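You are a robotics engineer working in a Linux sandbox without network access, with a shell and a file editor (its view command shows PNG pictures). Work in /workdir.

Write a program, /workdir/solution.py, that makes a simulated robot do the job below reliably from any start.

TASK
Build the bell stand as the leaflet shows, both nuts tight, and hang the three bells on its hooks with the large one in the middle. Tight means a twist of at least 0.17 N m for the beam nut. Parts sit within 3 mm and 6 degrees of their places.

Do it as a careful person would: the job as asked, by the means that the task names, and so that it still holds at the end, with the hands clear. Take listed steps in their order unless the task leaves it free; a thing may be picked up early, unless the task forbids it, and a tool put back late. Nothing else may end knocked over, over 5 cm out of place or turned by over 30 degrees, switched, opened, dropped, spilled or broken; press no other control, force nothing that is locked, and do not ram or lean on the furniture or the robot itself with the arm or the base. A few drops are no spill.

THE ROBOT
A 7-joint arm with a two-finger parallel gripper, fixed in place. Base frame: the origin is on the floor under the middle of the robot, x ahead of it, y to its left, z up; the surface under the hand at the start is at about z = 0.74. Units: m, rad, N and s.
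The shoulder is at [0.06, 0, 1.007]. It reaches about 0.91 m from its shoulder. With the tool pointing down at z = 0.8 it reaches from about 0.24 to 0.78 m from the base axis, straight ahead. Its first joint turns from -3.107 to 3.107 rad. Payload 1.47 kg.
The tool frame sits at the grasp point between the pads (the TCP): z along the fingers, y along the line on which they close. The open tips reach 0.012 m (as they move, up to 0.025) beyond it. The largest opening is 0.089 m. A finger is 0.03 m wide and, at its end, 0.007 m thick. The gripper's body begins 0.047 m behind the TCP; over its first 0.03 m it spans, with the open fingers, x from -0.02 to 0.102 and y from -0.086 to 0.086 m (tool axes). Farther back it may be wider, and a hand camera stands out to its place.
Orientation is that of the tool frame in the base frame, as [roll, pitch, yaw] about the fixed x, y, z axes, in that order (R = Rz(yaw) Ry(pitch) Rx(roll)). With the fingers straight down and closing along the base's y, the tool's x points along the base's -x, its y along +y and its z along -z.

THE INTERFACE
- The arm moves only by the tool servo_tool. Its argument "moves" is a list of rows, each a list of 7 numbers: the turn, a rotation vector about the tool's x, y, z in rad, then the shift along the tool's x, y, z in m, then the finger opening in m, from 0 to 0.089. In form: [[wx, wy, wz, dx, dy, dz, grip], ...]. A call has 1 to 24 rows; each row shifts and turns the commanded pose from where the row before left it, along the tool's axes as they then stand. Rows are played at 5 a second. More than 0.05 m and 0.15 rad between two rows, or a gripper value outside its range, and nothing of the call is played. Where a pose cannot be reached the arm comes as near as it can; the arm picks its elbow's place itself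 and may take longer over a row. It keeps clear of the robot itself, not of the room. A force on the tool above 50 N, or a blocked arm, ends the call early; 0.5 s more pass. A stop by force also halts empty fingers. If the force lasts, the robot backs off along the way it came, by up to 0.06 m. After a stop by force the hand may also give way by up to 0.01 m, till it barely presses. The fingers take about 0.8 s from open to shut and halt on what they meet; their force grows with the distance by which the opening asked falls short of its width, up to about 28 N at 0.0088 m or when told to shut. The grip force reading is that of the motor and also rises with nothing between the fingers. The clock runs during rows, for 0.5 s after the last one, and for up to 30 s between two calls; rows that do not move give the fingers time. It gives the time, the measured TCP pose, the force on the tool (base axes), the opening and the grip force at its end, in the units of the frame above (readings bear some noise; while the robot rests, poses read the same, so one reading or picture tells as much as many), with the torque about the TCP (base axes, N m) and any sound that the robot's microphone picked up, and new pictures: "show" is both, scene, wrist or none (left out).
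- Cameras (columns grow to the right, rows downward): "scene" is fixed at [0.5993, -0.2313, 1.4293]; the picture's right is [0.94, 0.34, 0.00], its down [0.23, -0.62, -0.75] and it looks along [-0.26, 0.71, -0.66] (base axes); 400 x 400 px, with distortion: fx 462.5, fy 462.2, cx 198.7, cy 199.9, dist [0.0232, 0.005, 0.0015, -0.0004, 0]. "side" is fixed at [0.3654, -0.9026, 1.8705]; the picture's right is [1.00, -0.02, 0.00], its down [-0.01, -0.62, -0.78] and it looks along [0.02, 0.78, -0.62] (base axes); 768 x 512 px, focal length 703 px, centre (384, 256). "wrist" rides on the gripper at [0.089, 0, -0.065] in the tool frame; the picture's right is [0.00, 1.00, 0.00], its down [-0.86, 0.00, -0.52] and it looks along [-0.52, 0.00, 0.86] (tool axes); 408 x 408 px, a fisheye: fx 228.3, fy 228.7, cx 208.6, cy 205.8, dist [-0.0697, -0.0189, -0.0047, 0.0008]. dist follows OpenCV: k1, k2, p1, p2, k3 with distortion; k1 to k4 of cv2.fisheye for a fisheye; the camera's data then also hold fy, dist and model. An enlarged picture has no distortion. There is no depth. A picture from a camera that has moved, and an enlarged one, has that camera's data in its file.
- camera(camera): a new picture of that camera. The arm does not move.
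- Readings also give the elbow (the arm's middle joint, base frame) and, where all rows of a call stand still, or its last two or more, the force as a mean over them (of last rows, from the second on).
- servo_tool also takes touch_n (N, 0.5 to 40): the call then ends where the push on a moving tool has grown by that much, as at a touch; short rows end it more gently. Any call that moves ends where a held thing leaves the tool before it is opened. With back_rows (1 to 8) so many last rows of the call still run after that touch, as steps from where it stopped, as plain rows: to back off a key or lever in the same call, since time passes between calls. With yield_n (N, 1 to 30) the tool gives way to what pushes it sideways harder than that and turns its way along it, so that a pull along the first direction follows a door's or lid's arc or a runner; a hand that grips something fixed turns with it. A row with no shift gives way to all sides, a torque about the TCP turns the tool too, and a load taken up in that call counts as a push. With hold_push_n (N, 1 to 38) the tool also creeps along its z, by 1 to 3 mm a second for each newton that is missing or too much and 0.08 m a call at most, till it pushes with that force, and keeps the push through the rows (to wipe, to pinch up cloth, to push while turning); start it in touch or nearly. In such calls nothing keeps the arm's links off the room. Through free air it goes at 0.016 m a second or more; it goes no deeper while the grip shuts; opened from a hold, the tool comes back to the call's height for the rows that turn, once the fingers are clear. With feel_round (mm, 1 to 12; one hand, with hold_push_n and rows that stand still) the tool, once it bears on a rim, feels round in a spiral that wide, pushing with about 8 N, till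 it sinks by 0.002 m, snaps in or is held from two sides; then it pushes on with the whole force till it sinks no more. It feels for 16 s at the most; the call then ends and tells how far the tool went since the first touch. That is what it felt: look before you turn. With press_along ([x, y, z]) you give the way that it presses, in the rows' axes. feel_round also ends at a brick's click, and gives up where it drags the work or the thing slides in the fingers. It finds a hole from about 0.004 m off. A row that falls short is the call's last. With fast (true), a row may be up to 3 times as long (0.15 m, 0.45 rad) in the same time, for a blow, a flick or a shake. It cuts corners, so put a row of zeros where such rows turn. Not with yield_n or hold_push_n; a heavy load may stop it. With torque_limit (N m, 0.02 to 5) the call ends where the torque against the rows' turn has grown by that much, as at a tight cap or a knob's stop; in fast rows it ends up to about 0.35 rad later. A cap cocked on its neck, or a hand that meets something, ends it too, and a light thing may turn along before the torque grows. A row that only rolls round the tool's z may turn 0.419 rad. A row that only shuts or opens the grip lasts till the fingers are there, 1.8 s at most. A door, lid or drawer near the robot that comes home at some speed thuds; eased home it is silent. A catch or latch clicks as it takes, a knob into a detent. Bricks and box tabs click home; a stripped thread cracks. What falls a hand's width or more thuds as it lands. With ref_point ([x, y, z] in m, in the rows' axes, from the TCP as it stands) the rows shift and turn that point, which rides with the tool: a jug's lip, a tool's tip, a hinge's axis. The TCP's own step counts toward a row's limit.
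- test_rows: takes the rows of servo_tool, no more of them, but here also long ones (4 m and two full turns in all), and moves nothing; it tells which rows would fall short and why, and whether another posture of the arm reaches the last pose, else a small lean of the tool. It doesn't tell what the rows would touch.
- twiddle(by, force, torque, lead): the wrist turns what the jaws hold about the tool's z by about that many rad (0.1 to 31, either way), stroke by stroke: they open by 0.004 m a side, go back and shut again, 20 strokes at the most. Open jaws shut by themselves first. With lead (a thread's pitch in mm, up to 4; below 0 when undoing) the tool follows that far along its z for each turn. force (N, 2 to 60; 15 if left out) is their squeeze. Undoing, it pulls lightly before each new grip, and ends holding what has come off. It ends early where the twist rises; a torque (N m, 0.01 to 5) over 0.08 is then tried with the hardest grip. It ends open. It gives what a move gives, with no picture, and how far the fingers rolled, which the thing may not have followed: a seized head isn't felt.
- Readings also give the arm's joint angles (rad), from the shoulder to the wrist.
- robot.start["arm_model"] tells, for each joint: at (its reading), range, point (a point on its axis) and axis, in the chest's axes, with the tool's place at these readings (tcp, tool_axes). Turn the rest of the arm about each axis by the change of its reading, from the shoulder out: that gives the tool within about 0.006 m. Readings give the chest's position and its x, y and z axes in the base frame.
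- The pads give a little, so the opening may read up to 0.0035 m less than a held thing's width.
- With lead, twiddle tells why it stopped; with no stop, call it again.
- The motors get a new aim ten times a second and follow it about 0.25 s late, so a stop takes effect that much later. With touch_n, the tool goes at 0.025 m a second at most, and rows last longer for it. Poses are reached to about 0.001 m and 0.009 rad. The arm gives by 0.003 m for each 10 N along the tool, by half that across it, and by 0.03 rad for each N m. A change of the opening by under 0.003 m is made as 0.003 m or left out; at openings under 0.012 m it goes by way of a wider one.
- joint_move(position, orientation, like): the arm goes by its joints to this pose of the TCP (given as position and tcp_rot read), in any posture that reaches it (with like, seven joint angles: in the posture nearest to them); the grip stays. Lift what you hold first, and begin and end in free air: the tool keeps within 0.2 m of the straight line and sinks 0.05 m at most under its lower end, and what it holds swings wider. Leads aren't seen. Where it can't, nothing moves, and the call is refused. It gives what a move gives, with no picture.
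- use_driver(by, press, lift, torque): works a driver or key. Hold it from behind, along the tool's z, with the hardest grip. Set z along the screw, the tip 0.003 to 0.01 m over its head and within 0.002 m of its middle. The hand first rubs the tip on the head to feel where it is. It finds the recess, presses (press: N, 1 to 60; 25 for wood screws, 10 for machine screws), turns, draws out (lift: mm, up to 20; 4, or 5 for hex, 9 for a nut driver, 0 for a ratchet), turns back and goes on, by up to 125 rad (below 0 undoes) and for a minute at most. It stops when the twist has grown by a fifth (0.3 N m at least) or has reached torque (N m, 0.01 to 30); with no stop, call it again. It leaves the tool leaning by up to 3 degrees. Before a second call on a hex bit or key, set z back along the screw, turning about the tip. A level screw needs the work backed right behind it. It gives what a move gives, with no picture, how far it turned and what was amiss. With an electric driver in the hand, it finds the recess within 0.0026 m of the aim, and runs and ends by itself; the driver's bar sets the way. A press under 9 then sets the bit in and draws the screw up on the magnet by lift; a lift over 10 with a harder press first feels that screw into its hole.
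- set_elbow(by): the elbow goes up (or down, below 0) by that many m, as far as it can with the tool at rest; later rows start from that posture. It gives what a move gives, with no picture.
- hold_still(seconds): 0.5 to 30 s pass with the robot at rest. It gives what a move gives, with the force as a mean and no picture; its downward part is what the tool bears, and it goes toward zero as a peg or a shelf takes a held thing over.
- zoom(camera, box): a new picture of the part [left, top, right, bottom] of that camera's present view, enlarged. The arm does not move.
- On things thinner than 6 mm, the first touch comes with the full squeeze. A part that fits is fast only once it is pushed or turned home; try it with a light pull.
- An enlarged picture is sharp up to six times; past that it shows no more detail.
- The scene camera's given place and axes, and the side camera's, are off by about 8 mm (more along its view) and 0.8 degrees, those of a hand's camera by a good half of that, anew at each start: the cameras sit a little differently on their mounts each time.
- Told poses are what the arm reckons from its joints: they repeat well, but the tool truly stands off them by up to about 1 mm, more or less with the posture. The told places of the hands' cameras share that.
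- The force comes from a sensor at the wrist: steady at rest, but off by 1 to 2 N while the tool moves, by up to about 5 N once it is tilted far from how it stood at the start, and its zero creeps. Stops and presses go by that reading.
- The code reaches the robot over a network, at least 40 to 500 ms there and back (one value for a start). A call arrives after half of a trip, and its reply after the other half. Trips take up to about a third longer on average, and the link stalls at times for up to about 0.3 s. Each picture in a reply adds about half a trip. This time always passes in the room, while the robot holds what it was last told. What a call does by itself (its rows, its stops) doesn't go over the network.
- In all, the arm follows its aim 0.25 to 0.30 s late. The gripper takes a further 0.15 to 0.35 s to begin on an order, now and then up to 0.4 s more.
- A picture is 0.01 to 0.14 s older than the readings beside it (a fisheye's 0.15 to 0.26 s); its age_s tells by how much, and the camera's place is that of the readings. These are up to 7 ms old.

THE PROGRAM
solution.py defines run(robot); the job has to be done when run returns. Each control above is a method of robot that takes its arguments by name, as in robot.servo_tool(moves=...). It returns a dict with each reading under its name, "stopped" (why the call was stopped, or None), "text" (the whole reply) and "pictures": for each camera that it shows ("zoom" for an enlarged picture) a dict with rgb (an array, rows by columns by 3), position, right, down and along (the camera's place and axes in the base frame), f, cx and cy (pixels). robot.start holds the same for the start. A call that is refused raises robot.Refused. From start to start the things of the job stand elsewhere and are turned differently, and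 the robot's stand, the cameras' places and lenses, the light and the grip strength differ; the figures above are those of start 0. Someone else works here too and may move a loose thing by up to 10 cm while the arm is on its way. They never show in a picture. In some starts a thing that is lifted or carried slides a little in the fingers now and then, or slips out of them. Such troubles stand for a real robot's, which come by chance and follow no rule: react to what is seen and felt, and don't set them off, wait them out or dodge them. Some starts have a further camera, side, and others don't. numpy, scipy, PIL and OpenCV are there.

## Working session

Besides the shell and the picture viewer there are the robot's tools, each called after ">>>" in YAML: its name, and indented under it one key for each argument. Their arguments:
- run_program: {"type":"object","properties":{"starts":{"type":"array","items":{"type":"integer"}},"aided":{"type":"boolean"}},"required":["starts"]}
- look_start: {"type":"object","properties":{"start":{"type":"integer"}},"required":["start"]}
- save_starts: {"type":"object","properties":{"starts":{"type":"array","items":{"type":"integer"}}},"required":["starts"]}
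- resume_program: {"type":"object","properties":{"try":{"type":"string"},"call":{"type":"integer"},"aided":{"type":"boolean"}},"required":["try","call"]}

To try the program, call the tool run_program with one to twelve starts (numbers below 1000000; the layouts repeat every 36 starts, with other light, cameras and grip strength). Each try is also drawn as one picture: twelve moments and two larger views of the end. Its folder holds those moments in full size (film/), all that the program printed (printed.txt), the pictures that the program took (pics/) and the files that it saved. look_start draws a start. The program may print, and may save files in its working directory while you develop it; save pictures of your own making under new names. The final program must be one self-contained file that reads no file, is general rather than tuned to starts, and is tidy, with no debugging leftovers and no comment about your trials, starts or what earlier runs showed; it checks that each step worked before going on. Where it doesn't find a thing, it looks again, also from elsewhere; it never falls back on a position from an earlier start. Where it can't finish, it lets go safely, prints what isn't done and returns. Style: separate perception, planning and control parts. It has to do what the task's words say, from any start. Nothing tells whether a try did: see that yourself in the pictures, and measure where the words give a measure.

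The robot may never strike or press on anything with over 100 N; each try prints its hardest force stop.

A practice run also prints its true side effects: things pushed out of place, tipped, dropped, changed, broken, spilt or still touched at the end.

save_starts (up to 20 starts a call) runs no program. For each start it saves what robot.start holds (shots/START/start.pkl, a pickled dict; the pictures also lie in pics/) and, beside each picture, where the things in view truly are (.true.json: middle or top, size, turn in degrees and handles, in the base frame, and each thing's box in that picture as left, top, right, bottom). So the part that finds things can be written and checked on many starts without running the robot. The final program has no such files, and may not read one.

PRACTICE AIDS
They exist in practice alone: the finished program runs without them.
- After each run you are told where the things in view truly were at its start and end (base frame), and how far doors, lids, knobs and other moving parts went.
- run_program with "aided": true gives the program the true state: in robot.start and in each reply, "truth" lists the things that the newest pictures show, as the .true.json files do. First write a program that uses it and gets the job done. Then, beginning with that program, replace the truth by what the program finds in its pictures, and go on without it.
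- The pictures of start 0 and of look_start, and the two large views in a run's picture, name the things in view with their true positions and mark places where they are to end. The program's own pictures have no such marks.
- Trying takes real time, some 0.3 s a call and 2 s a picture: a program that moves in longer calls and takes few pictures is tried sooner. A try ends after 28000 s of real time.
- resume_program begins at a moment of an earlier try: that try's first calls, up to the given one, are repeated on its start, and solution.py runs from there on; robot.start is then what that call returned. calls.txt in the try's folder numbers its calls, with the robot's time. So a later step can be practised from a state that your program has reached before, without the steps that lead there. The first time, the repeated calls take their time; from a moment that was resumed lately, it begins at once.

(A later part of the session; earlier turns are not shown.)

```bash
cd /workdir; cat tools/build.py; wc -l src/*
```

```text
import glob,sys,os
# build.py [dev] [resume=RUN:CALL] [stop=KIND] [exp=FILE]
a=dict((x.split('=')+[1])[:2] for x in sys.argv[1:])
s='\n\n'.join(open(f).read() for f in sorted(glob.glob('/workdir/src/[1-8]*.py')))
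if a:
    r=a.get('resume'); s+=f"\nRESUME={(r.split(':')[0],int(r.split(':')[1])) if r else None}\nSTOP={a.get('stop')!r}\nEXPERIMENT=None\n"+open('/workdir/src/90_dev.py').read()
    if 'exp' in a: s+=open(a['exp']).read()
compile(s,'solution.py','exec'); open('/workdir/solution.py','w').write(s); print(len(s.split('\n')),'lines')
   122 src/10_head.py
   471 src/20_models.py
   780 src/30_perception.py
   667 src/40_planning.py
   119 src/50_control.py
   552 src/60_job.py
   148 src/90_dev.py
  2859 total
```

```bash
cd /workdir && grep WRONG tmp/hunt_new.txt; wc -l tmp/hunt_new.txt; ls tmp/*.txt; cat tools/hunt2.py
```

```text
021_start12 140 beam 0.13 4 0.96 err 4.2 tip 0/0 rel [   8. -182.   22.] 7.5s WRONG
021_start3 198 nut 0.13 4 0.76 err 10.5 tip 27/79 rel [-130.   27.   14.] 4.3s WRONG
022_start13 218 nut 0.13 4 0.65 err 6.9 tip 8/93 rel [271.  76.  13.] 5.0s WRONG
023_start15 250 beam 0.13 4 0.00 err 71.0 tip 0/0 rel [-14. 154.  23.] 8.6s WRONG
023_start15 266 beam 0.02 4 0.00 err 31.7 tip 0/0 rel [-14. 154.  23.] 4.5s WRONG
023_start18 1126 small bell 0.13 4 0.20 err 940.2 tip 4/106 rel [ 201.  374. -730.] 1.5s WRONG
023_start18 1203 small bell 0.02 4 0.28 err 942.6 tip 9/106 rel [ 201.  374. -730.] 1.0s WRONG
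024_start19 417 nut 0.13 4 0.88 err 178.5 tip 8/93 rel [204.  18.  13.] 4.6s WRONG
024_start19 545 nut 0.02 4 0.54 err 8.2 tip 14/90 rel [166.   6.  13.] 4.0s WRONG
024_start20 320 nut 0.02 4 0.47 err 8.5 tip 27/123 rel [148. -96.  11.] 4.4s WRONG
026_start37 174 nut 0.13 4 0.00 err 57.7 tip 0/93 rel [280.  91.   9.] 0.9s WRONG
026_start37 189 nut 0.02 4 0.00 err 19.0 tip 0/93 rel [280.  91.   9.] 0.7s WRONG
026_start37 291 nut 0.13 4 0.81 err 4.7 tip 173/180 rel [264. -48.  13.] 5.6s WRONG
026_start37 307 nut 0.02 4 0.70 err 5.3 tip 178/180 rel [264. -48.  13.] 3.6s WRONG
026_start43 282 nut 0.02 4 0.69 err 11.6 tip 48/123 rel [69. 94. 11.] 4.5s WRONG
029_start59 268 nut 0.02 4 0.62 err 2.2 tip 123/91 rel [293. 173.  12.] 4.1s WRONG
029_start60 302 nut 0.02 4 0.65 err 2.6 tip 125/93 rel [207.   7.  12.] 4.0s WRONG
215 tmp/hunt_new.txt
tmp/b1.txt
tmp/b2.txt
tmp/flip.txt
tmp/h1.txt
tmp/h2.txt
tmp/hunt_new.txt
tmp/k.txt
tmp/k1.txt
tmp/k2.txt
tmp/mv0.txt
tmp/mv1.txt
tmp/mw0.txt
tmp/mw1.txt
tmp/o1.txt
tmp/o2.txt
tmp/o9.txt
# re-run logged EXAMINE calls offline: hunt2.py RUNGLOB [radius filter] 
exec(open('/workdir/tools/load.py').read())
import re
NAMES={'bell stand base':'base','hook beam':'beam','brass pillar':'pillar','beam nut':'nut'}
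def cases(pattern):
    for d in sorted(glob.glob('/workdir/runs/'+pattern)):
        run=os.path.basename(d); pk=sorted(int(os.path.basename(f)[:4]) for f in glob.glob(d+'/dbg/0*.pkl')+glob.glob(d+'/dbg/1*.pkl')); last=None
        for l in open(d+'/log.txt'):
            m=re.match(r'\[(\d+) \d+s\] EXAMINE (.*?) (0\.\d+) (\d) ',l)
            if m and int(m[4])>1 and m[2]!='base':
                c=int(m[1]); yield run,c,m[2],float(m[3]),[k for k in pk if k<=c][-int(m[4]):]
if __name__=='__main__':
  seen=set(); only=sys.argv[2:] 
  for run,c,kind,radius,calls in cases(sys.argv[1]):
    if only and str(c) not in only: continue
    views=[at(run,k)[3] for k in calls]; sc=at(run,calls[-1])[2]
    ts=[t for v in views for t in (v.truth or []) if NAMES.get(t['name'],t['name'])==kind]
    ts=[t for t in ts if not any(p.kind==kind and np.linalg.norm(p.centre-t['centre'])<.008 for p in sc.parts)]
    if not ts: continue
    t=ts[-1]; key=(run,radius,tuple(np.round(np.array(t['centre'])*200).astype(int)))
    if key in seen: continue
    seen.add(key)
    place=np.array(t['centre'])+radius*np.array([.3,-.3,0]); eyes=Eyes.__new__(Eyes); eyes.scene=sc
    part=Part(kind,shift(place)); t0=time.process_time(); r=eyes.examine(views,part,place,radius)
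    err=np.linalg.norm(part.centre-t['centre'])*1e3; ok=err<4 and abs(part.tip/DEG-t['tilt'])<8
    print(run,c,kind,radius,len(views),f"{r:.2f} err {err:.1f} tip {part.tip/DEG:.0f}/{t['tilt']} rel {(apply(inverse(sc.first('base').pose),t['centre'])*1e3).round()} {time.process_time()-t0:.1f}s",'' if ok else 'WRONG',flush=True)
```

```bash
cd /workdir && cat src/10_head.py src/60_job.py
```

```text
"""Build the brass bell stand and hang its three bells.

The program has five parts:
  models      the shapes of the parts, the leaflet and the hand, and the arm's kinematics
  perception  finds the parts in the hand camera's pictures and calibrates camera and arm
  planning    chooses grasps, places and paths that are in reach and clear
  control     moves the arm and the fingers
  job         the leaflet's steps, each checked before the next one begins

Poses are 4 x 4 matrices in the base frame. Units are m, rad and N unless marked as mm.
"""
import contextlib
import functools
import itertools
from collections import deque, namedtuple

import cv2
import numpy as np
from scipy.ndimage import maximum_filter1d
from scipy.optimize import least_squares
from scipy.spatial import ConvexHull, cKDTree
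from scipy.spatial.transform import Rotation

MM = 1e-3
DEG = np.pi / 180
X, Y, Z = np.eye(3)


class Trouble(Exception):
    """A step did not work out; it may be tried again."""


class NoWay(Trouble):
    """The arm cannot get to a pose; nothing has moved."""


class NotFound(Trouble):
    """A whole search was in vain."""


def frame(rotation=None, origin=(0, 0, 0)):
    pose = np.eye(4)
    if rotation is not None:
        pose[:3, :3] = rotation
    pose[:3, 3] = origin
    return pose


def shift(offset):
    return frame(None, offset)


def spin(rotvec, about=(0, 0, 0)):
    """The turn by a rotation vector about a point."""
    rotation = Rotation.from_rotvec(rotvec).as_matrix()
    return frame(rotation, about - rotation @ about)


def inverse(pose):
    return frame(pose[:3, :3].T, -pose[:3, :3].T @ pose[:3, 3])


def apply(pose, points):
    return np.asarray(points) @ pose[:3, :3].T + pose[:3, 3]


def unit(vector):
    return vector / np.linalg.norm(vector)


def heading(angle):
    return np.array([np.cos(angle), np.sin(angle), 0.0])


def azimuth(vector):
    return np.arctan2(vector[1], vector[0])


def wrap(angle):
    return (angle + np.pi) % (2 * np.pi) - np.pi


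def angle_between(a, b):
    return np.arctan2(np.linalg.norm(np.cross(a, b)), a @ b)


def turn_between(a, b):
    """The rotation vector, in base axes, that turns pose a's axes into pose b's."""
    return Rotation.from_matrix(b[:3, :3] @ a[:3, :3].T).as_rotvec()


def tipped(pose, tip):
    """A pose turned about its origin till its z is so far from the vertical."""
    hinge = unit(np.cross(Z, pose[:3, 2]) + 1e-9 * X)
    return spin((tip - angle_between(Z, pose[:3, 2])) * hinge, pose[:3, 3]) @ pose


def near(a, b, distance, angle):
    return (np.linalg.norm(b[:3, 3] - a[:3, 3]) < distance
            and np.linalg.norm(turn_between(a, b)) < angle)


def blend(a, b, share):
    """The pose so far along the straight way from a to b."""
    origin = a[:3, 3]
    return shift(share * (b[:3, 3] - origin)) @ spin(share * turn_between(a, b), origin) @ a


def straight_way(stops, pace, turn):
    """Poses on straight ways from stop to stop, no more than pace and turn apart."""
    yield stops[0]
    for a, b in zip(stops, stops[1:]):
        count = int(max(np.linalg.norm(b[:3, 3] - a[:3, 3]) / pace,
                        np.linalg.norm(turn_between(a, b)) / turn)) + 1
        for k in range(1, count + 1):
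            yield blend(a, b, k / count)


def hand_pose(point, bearing, lean=0.0):
    """The tool at a point, fingers down, its x on a bearing, the fingers then leant toward that."""
    ahead = heading(bearing)
    return frame(np.column_stack([ahead, np.cross(-Z, ahead), -Z]), point) @ spin(lean * Y)
# ======================================================================================
# The job
# ======================================================================================

MOST_STEPS, MOST_SETBACKS = 200, 15  # in all, and since a part last went into its seat
MOST_TRIES, MOST_DOUBTS = 2, 3
SNUG, FULL_TWIST = 0.08, 0.35  # N m
PROOF_TWISTS = (0.21, 0.2, 0.19, 0.18, 0.18)  # N m; a weak grip passes a lower one, but after more strokes
SLID = 1.5 * MM  # a change of the fingers' opening that tells of a part sliding between them


class Job:
    """Goes through the leaflet's steps, and checks each before it begins the next."""

    def __init__(self, robot):
        self.scene, self.arm = Scene(), Arm(robot.start)
        self.hand = Hand(robot, self.arm)
        self.eyes, self.planner = Eyes(robot, self.hand, self.scene), Planner(self.scene, self.arm)
        self.move = None  # what is being done with the part in the hand
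        self.tries = 0  # how often it has been offered to its seat
        self.doubts = 0  # how often a part could not be made out in the hand, since the last was seated
        self.stand_lost = False  # whether the stand did not show where it was expected
        self.way_out = []  # poses that lead from a tight place back to free air

    # ---- getting about

    def travel(self, tool, opening=OPEN):
        """Take the empty hand to a pose in free air on a clear path; it arrives so far open."""
        hand = self.hand
        hand.fingers(min(opening, hand.opening))
        self.follow(self.planner.path(hand.joints, tool, round(hand.width, 3)), tool)
        hand.fingers(opening)

    def haul(self, tool):
        """Take the hand and its load to a pose in free air, low over the table if that can be done.

        Returns whether the load stayed put between the fingers; the hand halts where it does not.
        """
        hand, width = self.hand, self.hand.width
        stops = self.planner.low_way(hand.aim, tool, round(width, 3))
        if stops is None:
            self.follow(self.planner.path(hand.joints, tool, round(width, 3)), tool)
            return True
        for first in range(0, len(stops), 6):
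            hand.go(stops[first:first + 6])
            if abs(hand.width - width) > SLID:
                return False
            self.mind_elbow()
        return True

    def mind_elbow(self):
        """Swing the elbow back, with the tool at rest, if it has drifted toward the robot's mast."""
        hand, tool = self.hand, self.hand.aim
        postures, strains = self.arm.solve([tool])
        if hand.joints[0] > 1.55 and strains[0] < np.inf:
            steps = int(abs(hand.joints[2] - postures[0, 2]) / 0.2) + 1
            with contextlib.suppress(NoWay):
                for joints in np.linspace(hand.joints, postures[0], steps + 1)[1:]:
                    hand.swing(tool, joints)

    def follow(self, postures, tool):
        """Go through some postures by the joints; where that is refused, the same way by the tool."""
        for pose, joints in zip([*self.arm.forward(np.array(postures))[0][:-1], tool], postures):
            try:
                self.hand.swing(pose, joints)
            except NoWay:
                self.hand.go([*self.arm.forward(np.linspace(self.hand.joints, joints, 12))[0][1:-1], pose])

    def lookouts(self, bearings):
        """Go from pose to pose high over the table, for a wide view on each bearing."""
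        for bearing in np.array(bearings) * DEG:
            tool = hand_pose(self.arm.shoulder + 0.47 * heading(bearing) + 0.075 * Z, bearing, 28 * DEG)
            with contextlib.suppress(NoWay):
                if self.scene.leaflet is None:
                    self.follow(in_steps([self.hand.joints, self.arm.solve([tool])[0][0]]), tool)
                else:
                    self.travel(tool)
                yield

    def looks_at(self, point, count, distance=0.3):
        """Go to poses from which the camera sees a point, each from another side."""
        options, chosen = self.planner.viewpoints(point, distance, self.hand.joints), []
        while options and len(chosen) < count:
            novelty = [min((np.linalg.norm(turn_between(tool, other) * (2, 2, 1)) for other in chosen),
                           default=0) for tool in options]
            tool = options.pop(np.argmax(novelty))
            with contextlib.suppress(NoWay):
                self.travel(tool)
                chosen.append(tool)
                yield

    # ---- finding the things

    def survey(self):
        """Find the leaflet and the base, calibrate the camera on the base, and find the parts."""
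        hand, eyes, scene = self.hand, self.eyes, self.scene
        if scene.leaflet is None:
            hand.go([shift(max(scene.table + 0.35 - hand.pose[2, 3], 0) * Z) @ hand.pose], 0.04)
        views = []
        for bearings in ([85, 55, 25, -5], [-30, 10, 40, 70, 100]):
            views += [eyes.view() for _ in self.lookouts(bearings)]
            if eyes.size_up(views):
                break
        else:
            raise NotFound("the leaflet or the base was not found")
        base = scene.first("base")
        closer = [eyes.view(base.points[::10], 0.02) for _ in self.looks_at(base.centre - 0.03 * Z, 6, 0.33)]
        if not eyes.calibrate(closer):
            raise Trouble("the camera could not be calibrated")
        scene.leaflet = find_leaflet(views, scene.table)
        scene.wall = find_wall(views, scene.leaflet)
        self.search()
        scene.mark_ground()

    def search(self):
        """Look for missing parts: where they were last seen, over the whole table, at odd places."""
        scene, odd_places = self.scene, []
        while scene.last_seen:
            self.hunt(*scene.last_seen.popitem())
        for _ in self.lookouts([-5, 25, 55, 85, 100, 70, 40, 10, -30] if scene.missing() else []):
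            odd_places += self.eyes.scan()
            if not scene.missing():
                return
        places = [apply(scene.first("base").pose, [x, 0, 0.05]) for x in (-0.08, 0.08)]
        for place in odd_places:
            if all(np.linalg.norm((place - other)[:2]) > 0.1 for other in places):
                places.insert(-2, place)
        for place, kind in itertools.product(places[-6:], scene.missing()):
            self.hunt(kind, place)

    def hunt(self, kind, place):
        """Look round a place for a missing part, which may lean on another or be in a seat."""
        scene, part = self.scene, Part(kind, shift(place))
        if kind in scene.missing() and self.examine(part, place):
            part.seat = next((seat for seat in scene.open_seats()
                              if seat.kind == kind and scene.is_seated(part.pose, seat)), None)
            scene.parts.append(part)

    def examine(self, part, place):
        """Measure a part from several sides, first widely round a place. Returns whether it is there."""
        below = np.array([*place[:2], self.scene.table])
        region = [place] + [below + 0.11 * heading(bearing * DEG) for bearing in range(0, 360, 45)]
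        views = [self.eyes.view(np.array(region), part.shape.radius / 2)
                 for _ in self.looks_at((place + 3 * below) / 4, 4, 0.28 + part.shape.radius / 2)]
        if self.eyes.examine(views, part, place, 0.13) < 0.55:
            return False
        views = [self.eyes.view(part.centre[None], part.shape.radius + 0.015)
                 for _ in self.looks_at(part.centre, 4, 0.2 + part.shape.radius)]
        return self.eyes.examine(views, part, part.centre, 0.02) > 0.64

    def find_stand(self):
        """Look for the stand round where it was."""
        stand = self.scene.whole_stand()
        if not self.examine(stand, stand.centre):
            raise NotFound("the stand was not found")
        reversed_ends = stand.pose[:3, 0] @ self.scene.first("base").pose[:3, 0] < 0
        self.scene.move_base(stand.pose @ spin(np.pi * reversed_ends * Z))
        self.stand_lost = False

    def find_again(self, part, search):
        """Measure where a part rests that the hand has just left, or look round for it."""
        if not self.eyes.locate(part, search):
            self.scene.lose(part)
            self.eyes.scan()

    # ---- taking a part

    def fetch(self):
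        """Take up the next part, or move it to where it can be taken."""
        scene, planner = self.scene, self.planner
        seats = scene.open_seats()
        parts = [part for part in scene.loose() if part.kind in {seat.kind for seat in seats}]
        if not parts:
            missing = scene.missing()
            self.search()
            if scene.missing() == missing and seats[0].kind not in {part.kind for part in scene.loose()}:
                raise NotFound(f"no {seats[0].kind} was found")
            return
        plan = planner.next_move(parts, seats, self.hand.joints)
        if plan is None:
            return self.nudge(parts)
        part, self.move = plan
        grasp = self.move.grasp
        if (self.come_to(part, part.pose @ inverse(grasp.grip), grasp.opening)
                and planner.pick_room(part, grasp, planner.room(part)) > -1 * MM):
            self.pick(part, grasp)
            if self.move.seat is None:  # so that no detour is made again and again
                planner.shun_attempt()
            if grasp.drag:
                self.slide(part)

    def come_to(self, part, tool, opening):
        """Bring the hand before a pose at a part. Returns whether the part is still as it was."""
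        scene, before, known = self.scene, part.pose, len(self.scene.parts)
        self.planner.attempt = tool
        self.travel(tool @ BACK_OFF, opening)
        self.eyes.scan()
        if part in scene.parts:
            plain = self.eyes.locate(part, needed=0.8) and (part.lies_plainly or not scene.by_plate(part))
            if not plain and not part.examined:
                scene.lose(part)
        return (part in scene.parts and len(scene.parts) >= known
                and near(before, part.pose, 12 * MM, 15 * DEG))

    def nudge(self, parts):
        """Push or roll a part out that is too close to something, or too far off, for a grasp."""
        hand, scene = self.hand, self.scene
        part, nudge = next(((part, nudge) for part in parts if (nudge := self.planner.nudge(part))),
                           (parts[0], None))
        if nudge is None and self.planner.ask_less():
            return
        if nudge is None:
            scene.lose(part)
            raise NotFound(f"no way was found to move the {part.kind}")
        before, raised = part.centre, shift(nudge.rise * Z)
        if not self.come_to(part, raised @ nudge.tool, 0.0):
            return
        self.planner.attempt = nudge.tool
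        start = shift(part.centre - before) @ nudge.tool
        part.pose = shift(nudge.way / 2) @ part.pose
        scene.lose(part)
        self.reach_in(raised @ start)
        self.way_out.insert(0, raised @ start)
        if nudge.pressing:
            hand.feel([shift(-6 * MM * Z) @ start], 2.0)
            hand.line([shift(nudge.way) @ hand.aim], 3 * MM, hold_push_n=4.0)
            self.way_out = [hand.pose @ BACK_OFF]
        else:
            hand.feel([start], 3.0)
            self.way_out.insert(0, hand.aim)
            hand.line([shift(nudge.way) @ hand.aim], 3 * MM, touch_n=6.0)
        self.back_out()

    def reach_in(self, tool):
        """Bring the open fingers gently round something."""
        self.way_out = [tool @ BACK_OFF]
        self.hand.go([tool @ blend(np.eye(4), BACK_OFF, 0.65)])
        if not self.hand.feel([tool]):
            raise Trouble("the fingers met something on their way in")

    def pick(self, part, grasp):
        hand, scene = self.hand, self.scene
        part.examined = False
        self.reach_in(part.pose @ inverse(grasp.grip))
        hand.fingers(0.0)
        if hand.empty or not (grasp.drag or -6 * MM < hand.width - grasp.width < 3 * MM):
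            raise Trouble(f"the fingers missed the {part.kind}")
        self.move = self.move._replace(grasp=grasp._replace(width=hand.width))
        scene.held, scene.grip, self.tries = part, grasp.grip, 0
        self.way_out = [LIFT @ hand.aim]

    def let_go(self, opening):
        """Open the fingers and back the hand off."""
        hand, scene = self.hand, self.scene
        if scene.held:
            scene.held.pose, scene.held = hand.pose @ scene.grip, None
        hand.fingers(opening)
        self.way_out, self.planner.standard = [hand.aim @ BACK_OFF], AS_A_RULE
        self.back_out()

    def back_out(self):
        """Leave a tight place, unless something has a firm hold on the hand."""
        stops, self.way_out = self.way_out, []
        if stops and not self.hand.feel(stops, 12.0) and "force" in self.hand.reading["stopped"]:
            self.way_out = stops[-1:]
            raise Trouble("the hand was held back")

    def slide(self, part):
        *level, down = self.planner.way_to_goal(part, self.move)
        if self.hand.feel(level, 10.0):
            self.hand.feel([down], 3.0)
        self.let_go(self.move.grasp.opening)
        self.find_again(part, 15 * MM)

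    # ---- placing a part

    def deliver(self, seats):
        """Bring the part in the hand to its seat, or to the table for a better grasp."""
        part = self.scene.held
        self.back_out()
        self.carry(part, [seat for seat in seats if seat.kind == part.kind])
        if self.move.seat is None:
            return self.put_down(part)
        self.tries += 1
        (self.hang if part.kind in BELLS else self.lower_on_rods)(part)
        self.let_go(self.move.grasp.opening)
        part.seat, self.doubts = self.move.seat, 0
        part.pose = shift(THREAD * (part.kind == "nut") * Z) @ self.move.goal
        self.confirm(part)

    def check_grip(self):
        """Measure how the part lies in the hand. If it has slid, its goal has to be chosen anew.

        One that cannot be made out has probably sagged, and goes to the table to be taken afresh.
        """
        hand, scene, grasp = self.hand, self.scene, self.move.grasp
        made_out = self.eyes.check_grip()
        if hand.empty:
            raise Trouble(f"the {scene.held.kind} has left the hand")
        if not made_out and self.move.seat and self.doubts < MOST_DOUBTS:
            self.tries, self.doubts = MOST_TRIES, self.doubts + 1
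            scene.held.pose = shift(-0.01 * Z) @ scene.held.pose
            scene.grip = inverse(hand.pose) @ scene.held.pose
        steady = near(grasp.grip, scene.grip, 6 * MM, 4 * DEG) and abs(hand.width - grasp.width) < SLID
        self.move = self.move._replace(grasp=grasp._replace(grip=scene.grip, width=hand.width),
                                       goal=self.move.goal if steady else None)

    def check_goal(self):
        """Look at what is round the goal, and measure a seat anew.

        If the stand does not show, the part goes to the table, so that an empty hand can look for it.
        """
        base = self.scene.first("base")
        before = base.pose
        self.eyes.scan()
        if self.move.seat and self.eyes.check_stand():
            self.move = self.move._replace(goal=base.pose @ inverse(before) @ self.move.goal)
        elif self.move.seat:
            self.planner.shun_attempt()
            self.move, self.tries, self.stand_lost = self.move._replace(goal=None), MOST_TRIES, True

    def goal_holds(self, part):
        return (self.move.goal is not None
                and self.planner.place_room(part, self.move, self.planner.room()) > -1 * MM)

    def carry(self, part, seats):
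        """Bring the part before its goal, and measure both from there."""
        planner = self.planner
        self.check_grip()
        for _ in range(6):
            if not self.goal_holds(part):
                self.move = planner.onward(self.move.grasp, seats, self.tries < MOST_TRIES)
            hover, *_, planner.attempt = planner.way_to_goal(part, self.move)
            if arrived := self.haul(hover):
                self.check_goal()
            self.check_grip()
            if (arrived and self.goal_holds(part)
                    and near(hover, planner.way_to_goal(part, self.move)[0], 0.01, 8 * DEG)):
                return
        raise Trouble(f"the {part.kind} did not get to its place")

    def put_down(self, part):
        tool = self.move.goal @ inverse(self.scene.grip)
        self.way_out = [LIFT @ tool]
        self.hand.go([shift(0.015 * Z) @ tool])
        self.hand.feel([shift(-0.7 * MM * Z) @ tool], 3.0)
        self.let_go(self.move.grasp.opening)
        part.pose = self.planner.at_rest(part.pose)
        self.find_again(part, 10 * MM)

    def short_of_goal(self):
        """How far the held part is above its goal."""
        self.hand.settle()
        if self.hand.empty:
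            raise Trouble(f"the {self.scene.held.kind} has left the hand")
        miss = (self.hand.pose @ self.scene.grip - self.move.goal)[:3, 3]
        if np.hypot(*miss[:2]) > 8 * MM or miss[2] < -4.5 * MM:
            raise Trouble(f"the {self.scene.held.kind} has gone past its seat")
        return miss[2]

    def lower_on_rods(self, part):
        """Lower a pillar or the beam over the rods till it bears, or start a nut on its thread."""
        hand, hover = self.hand, self.planner.way_to_goal(part, self.move)[0]
        holes = [(x, 0, 0) for x in (-ROD_OFFSET, ROD_OFFSET)] if part.kind == "beam" else [(0, 0, 0)]
        entry = shift(-18 * MM * Z) @ hover
        hand.go([hover, entry], 5 * MM)
        hand.trim(entry, apply(self.scene.grip, holes))
        self.way_out = [hover]
        at_tip = ROD_TOP - SEAT_HEIGHT[part.kind] - 4 * MM
        for attempt in range(5):
            if attempt:
                hand.feel_round((5 if self.short_of_goal() > at_tip else 2.5) * MM)
            hand.feel([shift(-(self.short_of_goal() + 6.5 * MM) * Z) @ hand.aim], 5.0)
            short = self.short_of_goal()
            if part.kind == "nut" and short < THREAD + 4.5 * MM and self.start_thread():
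                return
            if part.kind != "nut" and short < (4 if attempt else 2) * MM:
                return
        raise Trouble(f"the {part.kind} did not go onto its rod")

    def start_thread(self):
        """Turn the nut onto the rod's tip. Returns whether it then stands a light pull."""
        hand = self.hand
        turn = np.clip(2.6 - hand.joints[6], 0, 1.5)
        start = hand.aim
        hand.go([start @ spin(turn * Z) @ shift(turn / (2 * np.pi) * PITCH * Z)])
        caught = not hand.line([shift(3 * MM * Z) @ hand.aim], 0.5 * MM, touch_n=3.0)
        if not caught:
            hand.go([shift(3 * MM * Z) @ start])
            hand.feel([shift(-2 * MM * Z) @ start])
        return caught

    def hang(self, part):
        """Pass a bell's ring over its hook and lower it into the hook's dip."""
        hand, stops = self.hand, self.planner.way_to_goal(part, self.move)
        hand.go([stops[0], blend(stops[0], stops[1], 0.5)])
        for k in range(1, len(stops)):
            self.way_out = stops[:k][::-1]
            if not hand.feel([stops[k]], 3.0) and not near(hand.pose, stops[-1], 3.5 * MM, 5 * DEG):
                raise Trouble(f"the {part.kind} met something on its way to the hook")
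        if not hand.reading["stopped"]:
            hand.line([shift(-6.5 * MM * Z) @ hand.aim], 1 * MM, touch_n=3.0)
        self.short_of_goal()

    def square_up(self, bell):
        """Turn a bell that hangs askew till its ring lies along the beam."""
        hand, scene = self.hand, self.scene
        bell.corrections += 1
        self.travel(self.planner.grasp_in_seat(bell, hand.joints) @ BACK_OFF, RING_OPENING)
        self.confirm(bell)
        tool = self.planner.grasp_in_seat(bell, hand.joints)
        turn = spin(-scene.twist(bell) * Z, apply(bell.pose, RING_HEIGHT[bell.kind] * Z))
        self.travel(tool @ BACK_OFF, RING_OPENING)
        self.reach_in(tool)
        hand.fingers(0.0)
        hand.feel([turn @ tool])
        bell.pose = turn @ bell.pose
        self.let_go(RING_OPENING)
        self.confirm(bell)

    def tighten(self, nut):
        """Run a started nut down to the beam and twist it as hard as the fingers can."""
        hand, scene = self.hand, self.scene
        tool = self.planner.grasp_in_seat(nut, hand.joints)
        self.travel(tool @ BACK_OFF, NUT_OPENING)
        self.confirm(nut)
        seat_height = scene.seat_pose(nut.seat)[2, 3]
        gap = np.clip(nut.pose[2, 3] - seat_height, 0, THREAD)
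        tool = shift([*nut.pose[:2, 3], seat_height + gap + 2 * MM] - (tool @ NUT_GRIP)[:3, 3]) @ tool
        self.travel(tool @ BACK_OFF, NUT_OPENING)
        self.reach_in(tool)
        firm = False
        if hand.screw(2 * np.pi * (gap + 2.5 * MM) / PITCH, SNUG, PITCH):
            for proof in PROOF_TWISTS:
                hand.feel([shift((tool[2, 3] - gap - hand.aim[2, 3]) * Z) @ hand.aim])  # clear of the beam
                hand.screw(10.0, FULL_TWIST)
                if firm := hand.screw(0.8, proof):
                    break
        nut.pose = shift((hand.pose[2, 3] - tool[2, 3]) * Z) @ nut.pose
        self.let_go(NUT_OPENING)
        self.confirm(nut)
        nut.tight = firm and nut.pose[2, 3] - seat_height < THREAD / 2
        if not nut.tight:
            raise Trouble(f"the {nut.seat.name} is not tight yet")

    # ---- checking

    def confirm(self, part):
        """Make sure that a part is in its seat, by looks from other sides if need be."""
        for _ in itertools.chain([None], self.looks_at(part.centre, 4, 0.22)):
            if self.eyes.check_seat(part):
                return
        self.find_stand()
        if not self.eyes.check_seat(part):
            self.scene.lose(part)
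            raise Trouble(f"the {part.seat.name} is not in its place")

    def inspect(self):
        """Look the finished stand over."""
        beam = self.scene.first("beam")
        for _ in self.looks_at(apply(beam.pose, [0, -0.03, -0.03]), 1):
            self.eyes.check_stand()
        for seat in itertools.chain(*STEPS[2:]):
            self.confirm(self.scene.in_seat(seat))

    # ---- the whole

    def step(self):
        """Do the next thing that is due. Returns whether the job is done."""
        scene = self.scene
        seats = scene.open_seats()
        if scene.ground is None:
            self.survey()
        elif scene.held:
            self.deliver(seats)
        elif self.stand_lost:
            self.find_stand()
        elif scene.last_seen:
            self.search()
        elif scene.slack_nuts():
            self.tighten(scene.slack_nuts()[0])
        elif scene.askew_bells():
            self.square_up(scene.askew_bells()[0])
        elif seats:
            self.fetch()
        else:
            self.inspect()
            return not scene.askew_bells()
        return False

    def recover(self):
        """After a setback, get the hand back to free air, with its part if that comes along."""
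        hand, scene = self.hand, self.scene
        hand.settle()
        if not (scene.held and hand.empty):
            self.planner.shun_attempt()
        if scene.held:
            self.move = self.move._replace(goal=None)
            with contextlib.suppress(Trouble):
                if not hand.empty:
                    return self.back_out()
            hand.settle()
            scene.held.pose = hand.pose @ scene.grip
            scene.lose(scene.held)
            scene.held, self.way_out = None, [hand.pose @ BACK_OFF]
        if not hand.empty:
            hand.fingers(min(hand.width + 14 * MM, OPEN))
        with contextlib.suppress(Trouble):
            self.back_out()
        self.way_out = []

    def withdraw(self):
        """Put down what is still held, and leave the table with the hand open and high."""
        hand, scene = self.hand, self.scene
        self.recover()
        if scene.held:
            with contextlib.suppress(Trouble):
                self.deliver([])
            self.recover()
        if scene.held:  # with no free spot in reach, it is lowered till it bears
            hand.feel([shift((scene.table - hand.pose[2, 3]) * Z) @ hand.aim])
            self.let_go(min(hand.width + 14 * MM, OPEN))
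        next(self.lookouts([np.clip(hand.joints[0] / DEG, -30, 90), 30]), None)
        return True

    def persist(self, action, patience):
        """Repeat an action till it tells that it is done, or till setbacks wear the patience out."""
        left, shaken, least_undone = patience, False, len(self.scene.undone())
        for _ in range(MOST_STEPS):
            try:
                if shaken:
                    self.recover()
                shaken = False
                if action():
                    return
            except Exception as trouble:
                print(f"Setback: {trouble}.")
                left, shaken = left - (5 if isinstance(trouble, NotFound) else 1), True
                if left <= 0:
                    return
            if len(self.scene.undone()) < least_undone:
                left, least_undone = patience, len(self.scene.undone())

    def run(self):
        self.persist(self.step, MOST_SETBACKS)
        self.persist(self.withdraw, 3)
        left = self.scene.undone()
        print("Not done: " + ", ".join(left) + "." if left else "The stand is built and the bells hang.")


def run(robot):
    Job(robot).run()
```

```bash
cd /workdir && cat tools/load.py; grep -n "encloses" -r src; grep -h "EXAMINE" runs/026_start43/log.txt runs/029_start59/log.txt runs/029_start60/log.txt | cut -c1-200
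```

```text
import glob, pickle, sys, os, time, json
for f in sorted(glob.glob('/workdir/src/[1-8]*.py')): exec(compile(open(f).read(),f,'exec'))
np.set_printoptions(suppress=True,linewidth=200,precision=4)
def overlay(view,parts,colour=(0,255,0),im=None):
    if im is None: im=view.image[...,2::-1].clip(0,255).astype(np.uint8).copy()
    for p in parts:
        for u in outline(view,p.shape,p.pose)[1]: im[int(u[1]+.5),int(u[0]+.5)]=colour
    return im
def sheet(ims,cols,path='/workdir/tmp/a.png',size=None):
    if size: ims=[cv2.resize(i,(size,int(size*i.shape[0]/i.shape[1])),interpolation=cv2.INTER_AREA) for i in ims]
    h=max(i.shape[0] for i in ims); w=max(i.shape[1] for i in ims)
    ims=[np.pad(i,((0,h-i.shape[0]),(0,w-i.shape[1]),(0,0))) for i in ims]; ims+=[ims[0]*0]*(-len(ims)%cols)
    cv2.imwrite(path,np.vstack([np.hstack(ims[i:i+cols]) for i in range(0,len(ims),cols)]))
def restore(s,start):
    sc=Scene(); cam=HandCamera(start,Arm(start))
    sc.parts=[Part(k,p) for k,p,_ in s['parts']]
    for p,x in zip(sc.parts,s['parts']): p.seat=Seat(*x[2]) if x[2] else None
    sc.held=None if s['held'] is None else sc.parts[s['held']]
    sc.grip,sc.table,sc.leaflet,sc.wall=s['grip'],s['table'],s['leaflet'],s['wall']
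    if s['ground']: sc.ground=Solid.__new__(Solid); sc.ground.__dict__.update(s['ground'])
    cam.error,cam.tint=s['error'][:6],s['tint']; cam.arm.offsets=s.get('offsets',np.zeros(7))
    return sc,cam
def at(run,call):
    d=f'/workdir/runs/{run}/dbg/'; start=pickle.load(open(d+'start.pkl','rb'))
    f=d+f'{call:04d}.pkl'
    if os.path.exists(f):
        pic,op,s,*rest=pickle.load(open(f,'rb')); sc,cam=restore(s,start); v=View(pic,cam,op,s['joints']); v.truth=rest[0] if rest else None
    else: s=pickle.load(open(d+f'state_{call:04d}.pkl','rb')); sc,cam=restore(s,start); v=None
    return start,s,sc,v
src/30_perception.py:517:                and not shape.encloses(apply(inverse(pose), solid), 4 * MM)):
src/20_models.py:123:    def encloses(self, points, depth):
[268 620s] EXAMINE nut 0.13 4 0.92 [0.394, 0.3991, 0.7503] yaw 89.2 tilt 124.4 ERR [0.0, 0.1, -0.7] true yaw 52.0 tilt 123 rel [69. 94. 10.] 6.3s
[282 643s] EXAMINE nut 0.02 4 0.98 [0.3942, 0.3994, 0.7503] yaw 90.0 tilt 122.7 ERR [0.2, 0.4, -0.7] true yaw 52.0 tilt 123 rel [70. 93. 10.] 3.4s
[457 1111s] EXAMINE large bell 0.13 4 0.95 [0.3912, 0.3191, 0.7753] yaw -49.8 tilt 0.0 ERR [0.2, -0.9, 0.3] true yaw -50.0 tilt 0 rel [-10.  88.  35.] 20.5s
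[472 1154s] EXAMINE large bell 0.02 4 0.94 [0.3912, 0.3193, 0.7753] yaw 130.1 tilt 0.0 ERR [0.2, -0.7, 0.3] true yaw -50.0 tilt 0 rel [-10.  88.  35.] 17.5s
[253 588s] EXAMINE nut 0.13 4 0.8 [0.0278, 0.4851, 0.7526] yaw -139.1 tilt 88.5 ERR [-0.2, 0.1, 0.6] true yaw -52.0 tilt 91 rel [293. 174.  13.] 5.9s
[268 613s] EXAMINE nut 0.02 4 0.97 [0.0278, 0.485, 0.7521] yaw -139.2 tilt 91.5 ERR [-0.2, 0.0, 0.1] true yaw -52.0 tilt 91 rel [293. 174.  12.] 4.9s
[300 667s] EXAMINE nut 0.13 4 0.94 [0.0558, 0.4882, 0.7568] yaw 30.7 tilt 0.0 ERR [0.8, 0.2, -0.2] true yaw 19.0 tilt 0 rel [287. 146.  17.] 5.4s
[314 692s] EXAMINE nut 0.02 4 0.9 [0.0556, 0.4882, 0.7568] yaw -9.0 tilt 0.0 ERR [0.6, 0.2, -0.2] true yaw 19.0 tilt 0 rel [287. 146.  17.] 3.7s
[487 1160s] EXAMINE small bell 0.13 4 0.94 [0.3452, 0.3618, 0.7699] yaw -65.1 tilt 0.0 ERR [0.2, -0.2, -0.1] true yaw 115.0 tilt 0 rel [ 72. -85.  30.] 21.7s
[500 1201s] EXAMINE small bell 0.02 4 0.96 [0.3454, 0.3617, 0.7699] yaw 115.2 tilt 0.0 ERR [0.4, -0.3, -0.1] true yaw 115.0 tilt 0 rel [ 72. -85.  30.] 16.9s
[288 684s] EXAMINE nut 0.13 4 0.94 [0.4111, 0.5103, 0.7518] yaw -9.6 tilt 91.0 ERR [0.1, 0.3, -0.2] true yaw -10.0 tilt 93 rel [208.   7.  12.] 5.7s
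[302 713s] EXAMINE nut 0.02 4 0.99 [0.4112, 0.5102, 0.7517] yaw -9.6 tilt 92.5 ERR [0.2, 0.2, -0.3] true yaw -10.0 tilt 93 rel [207.   6.  12.] 4.4s
```

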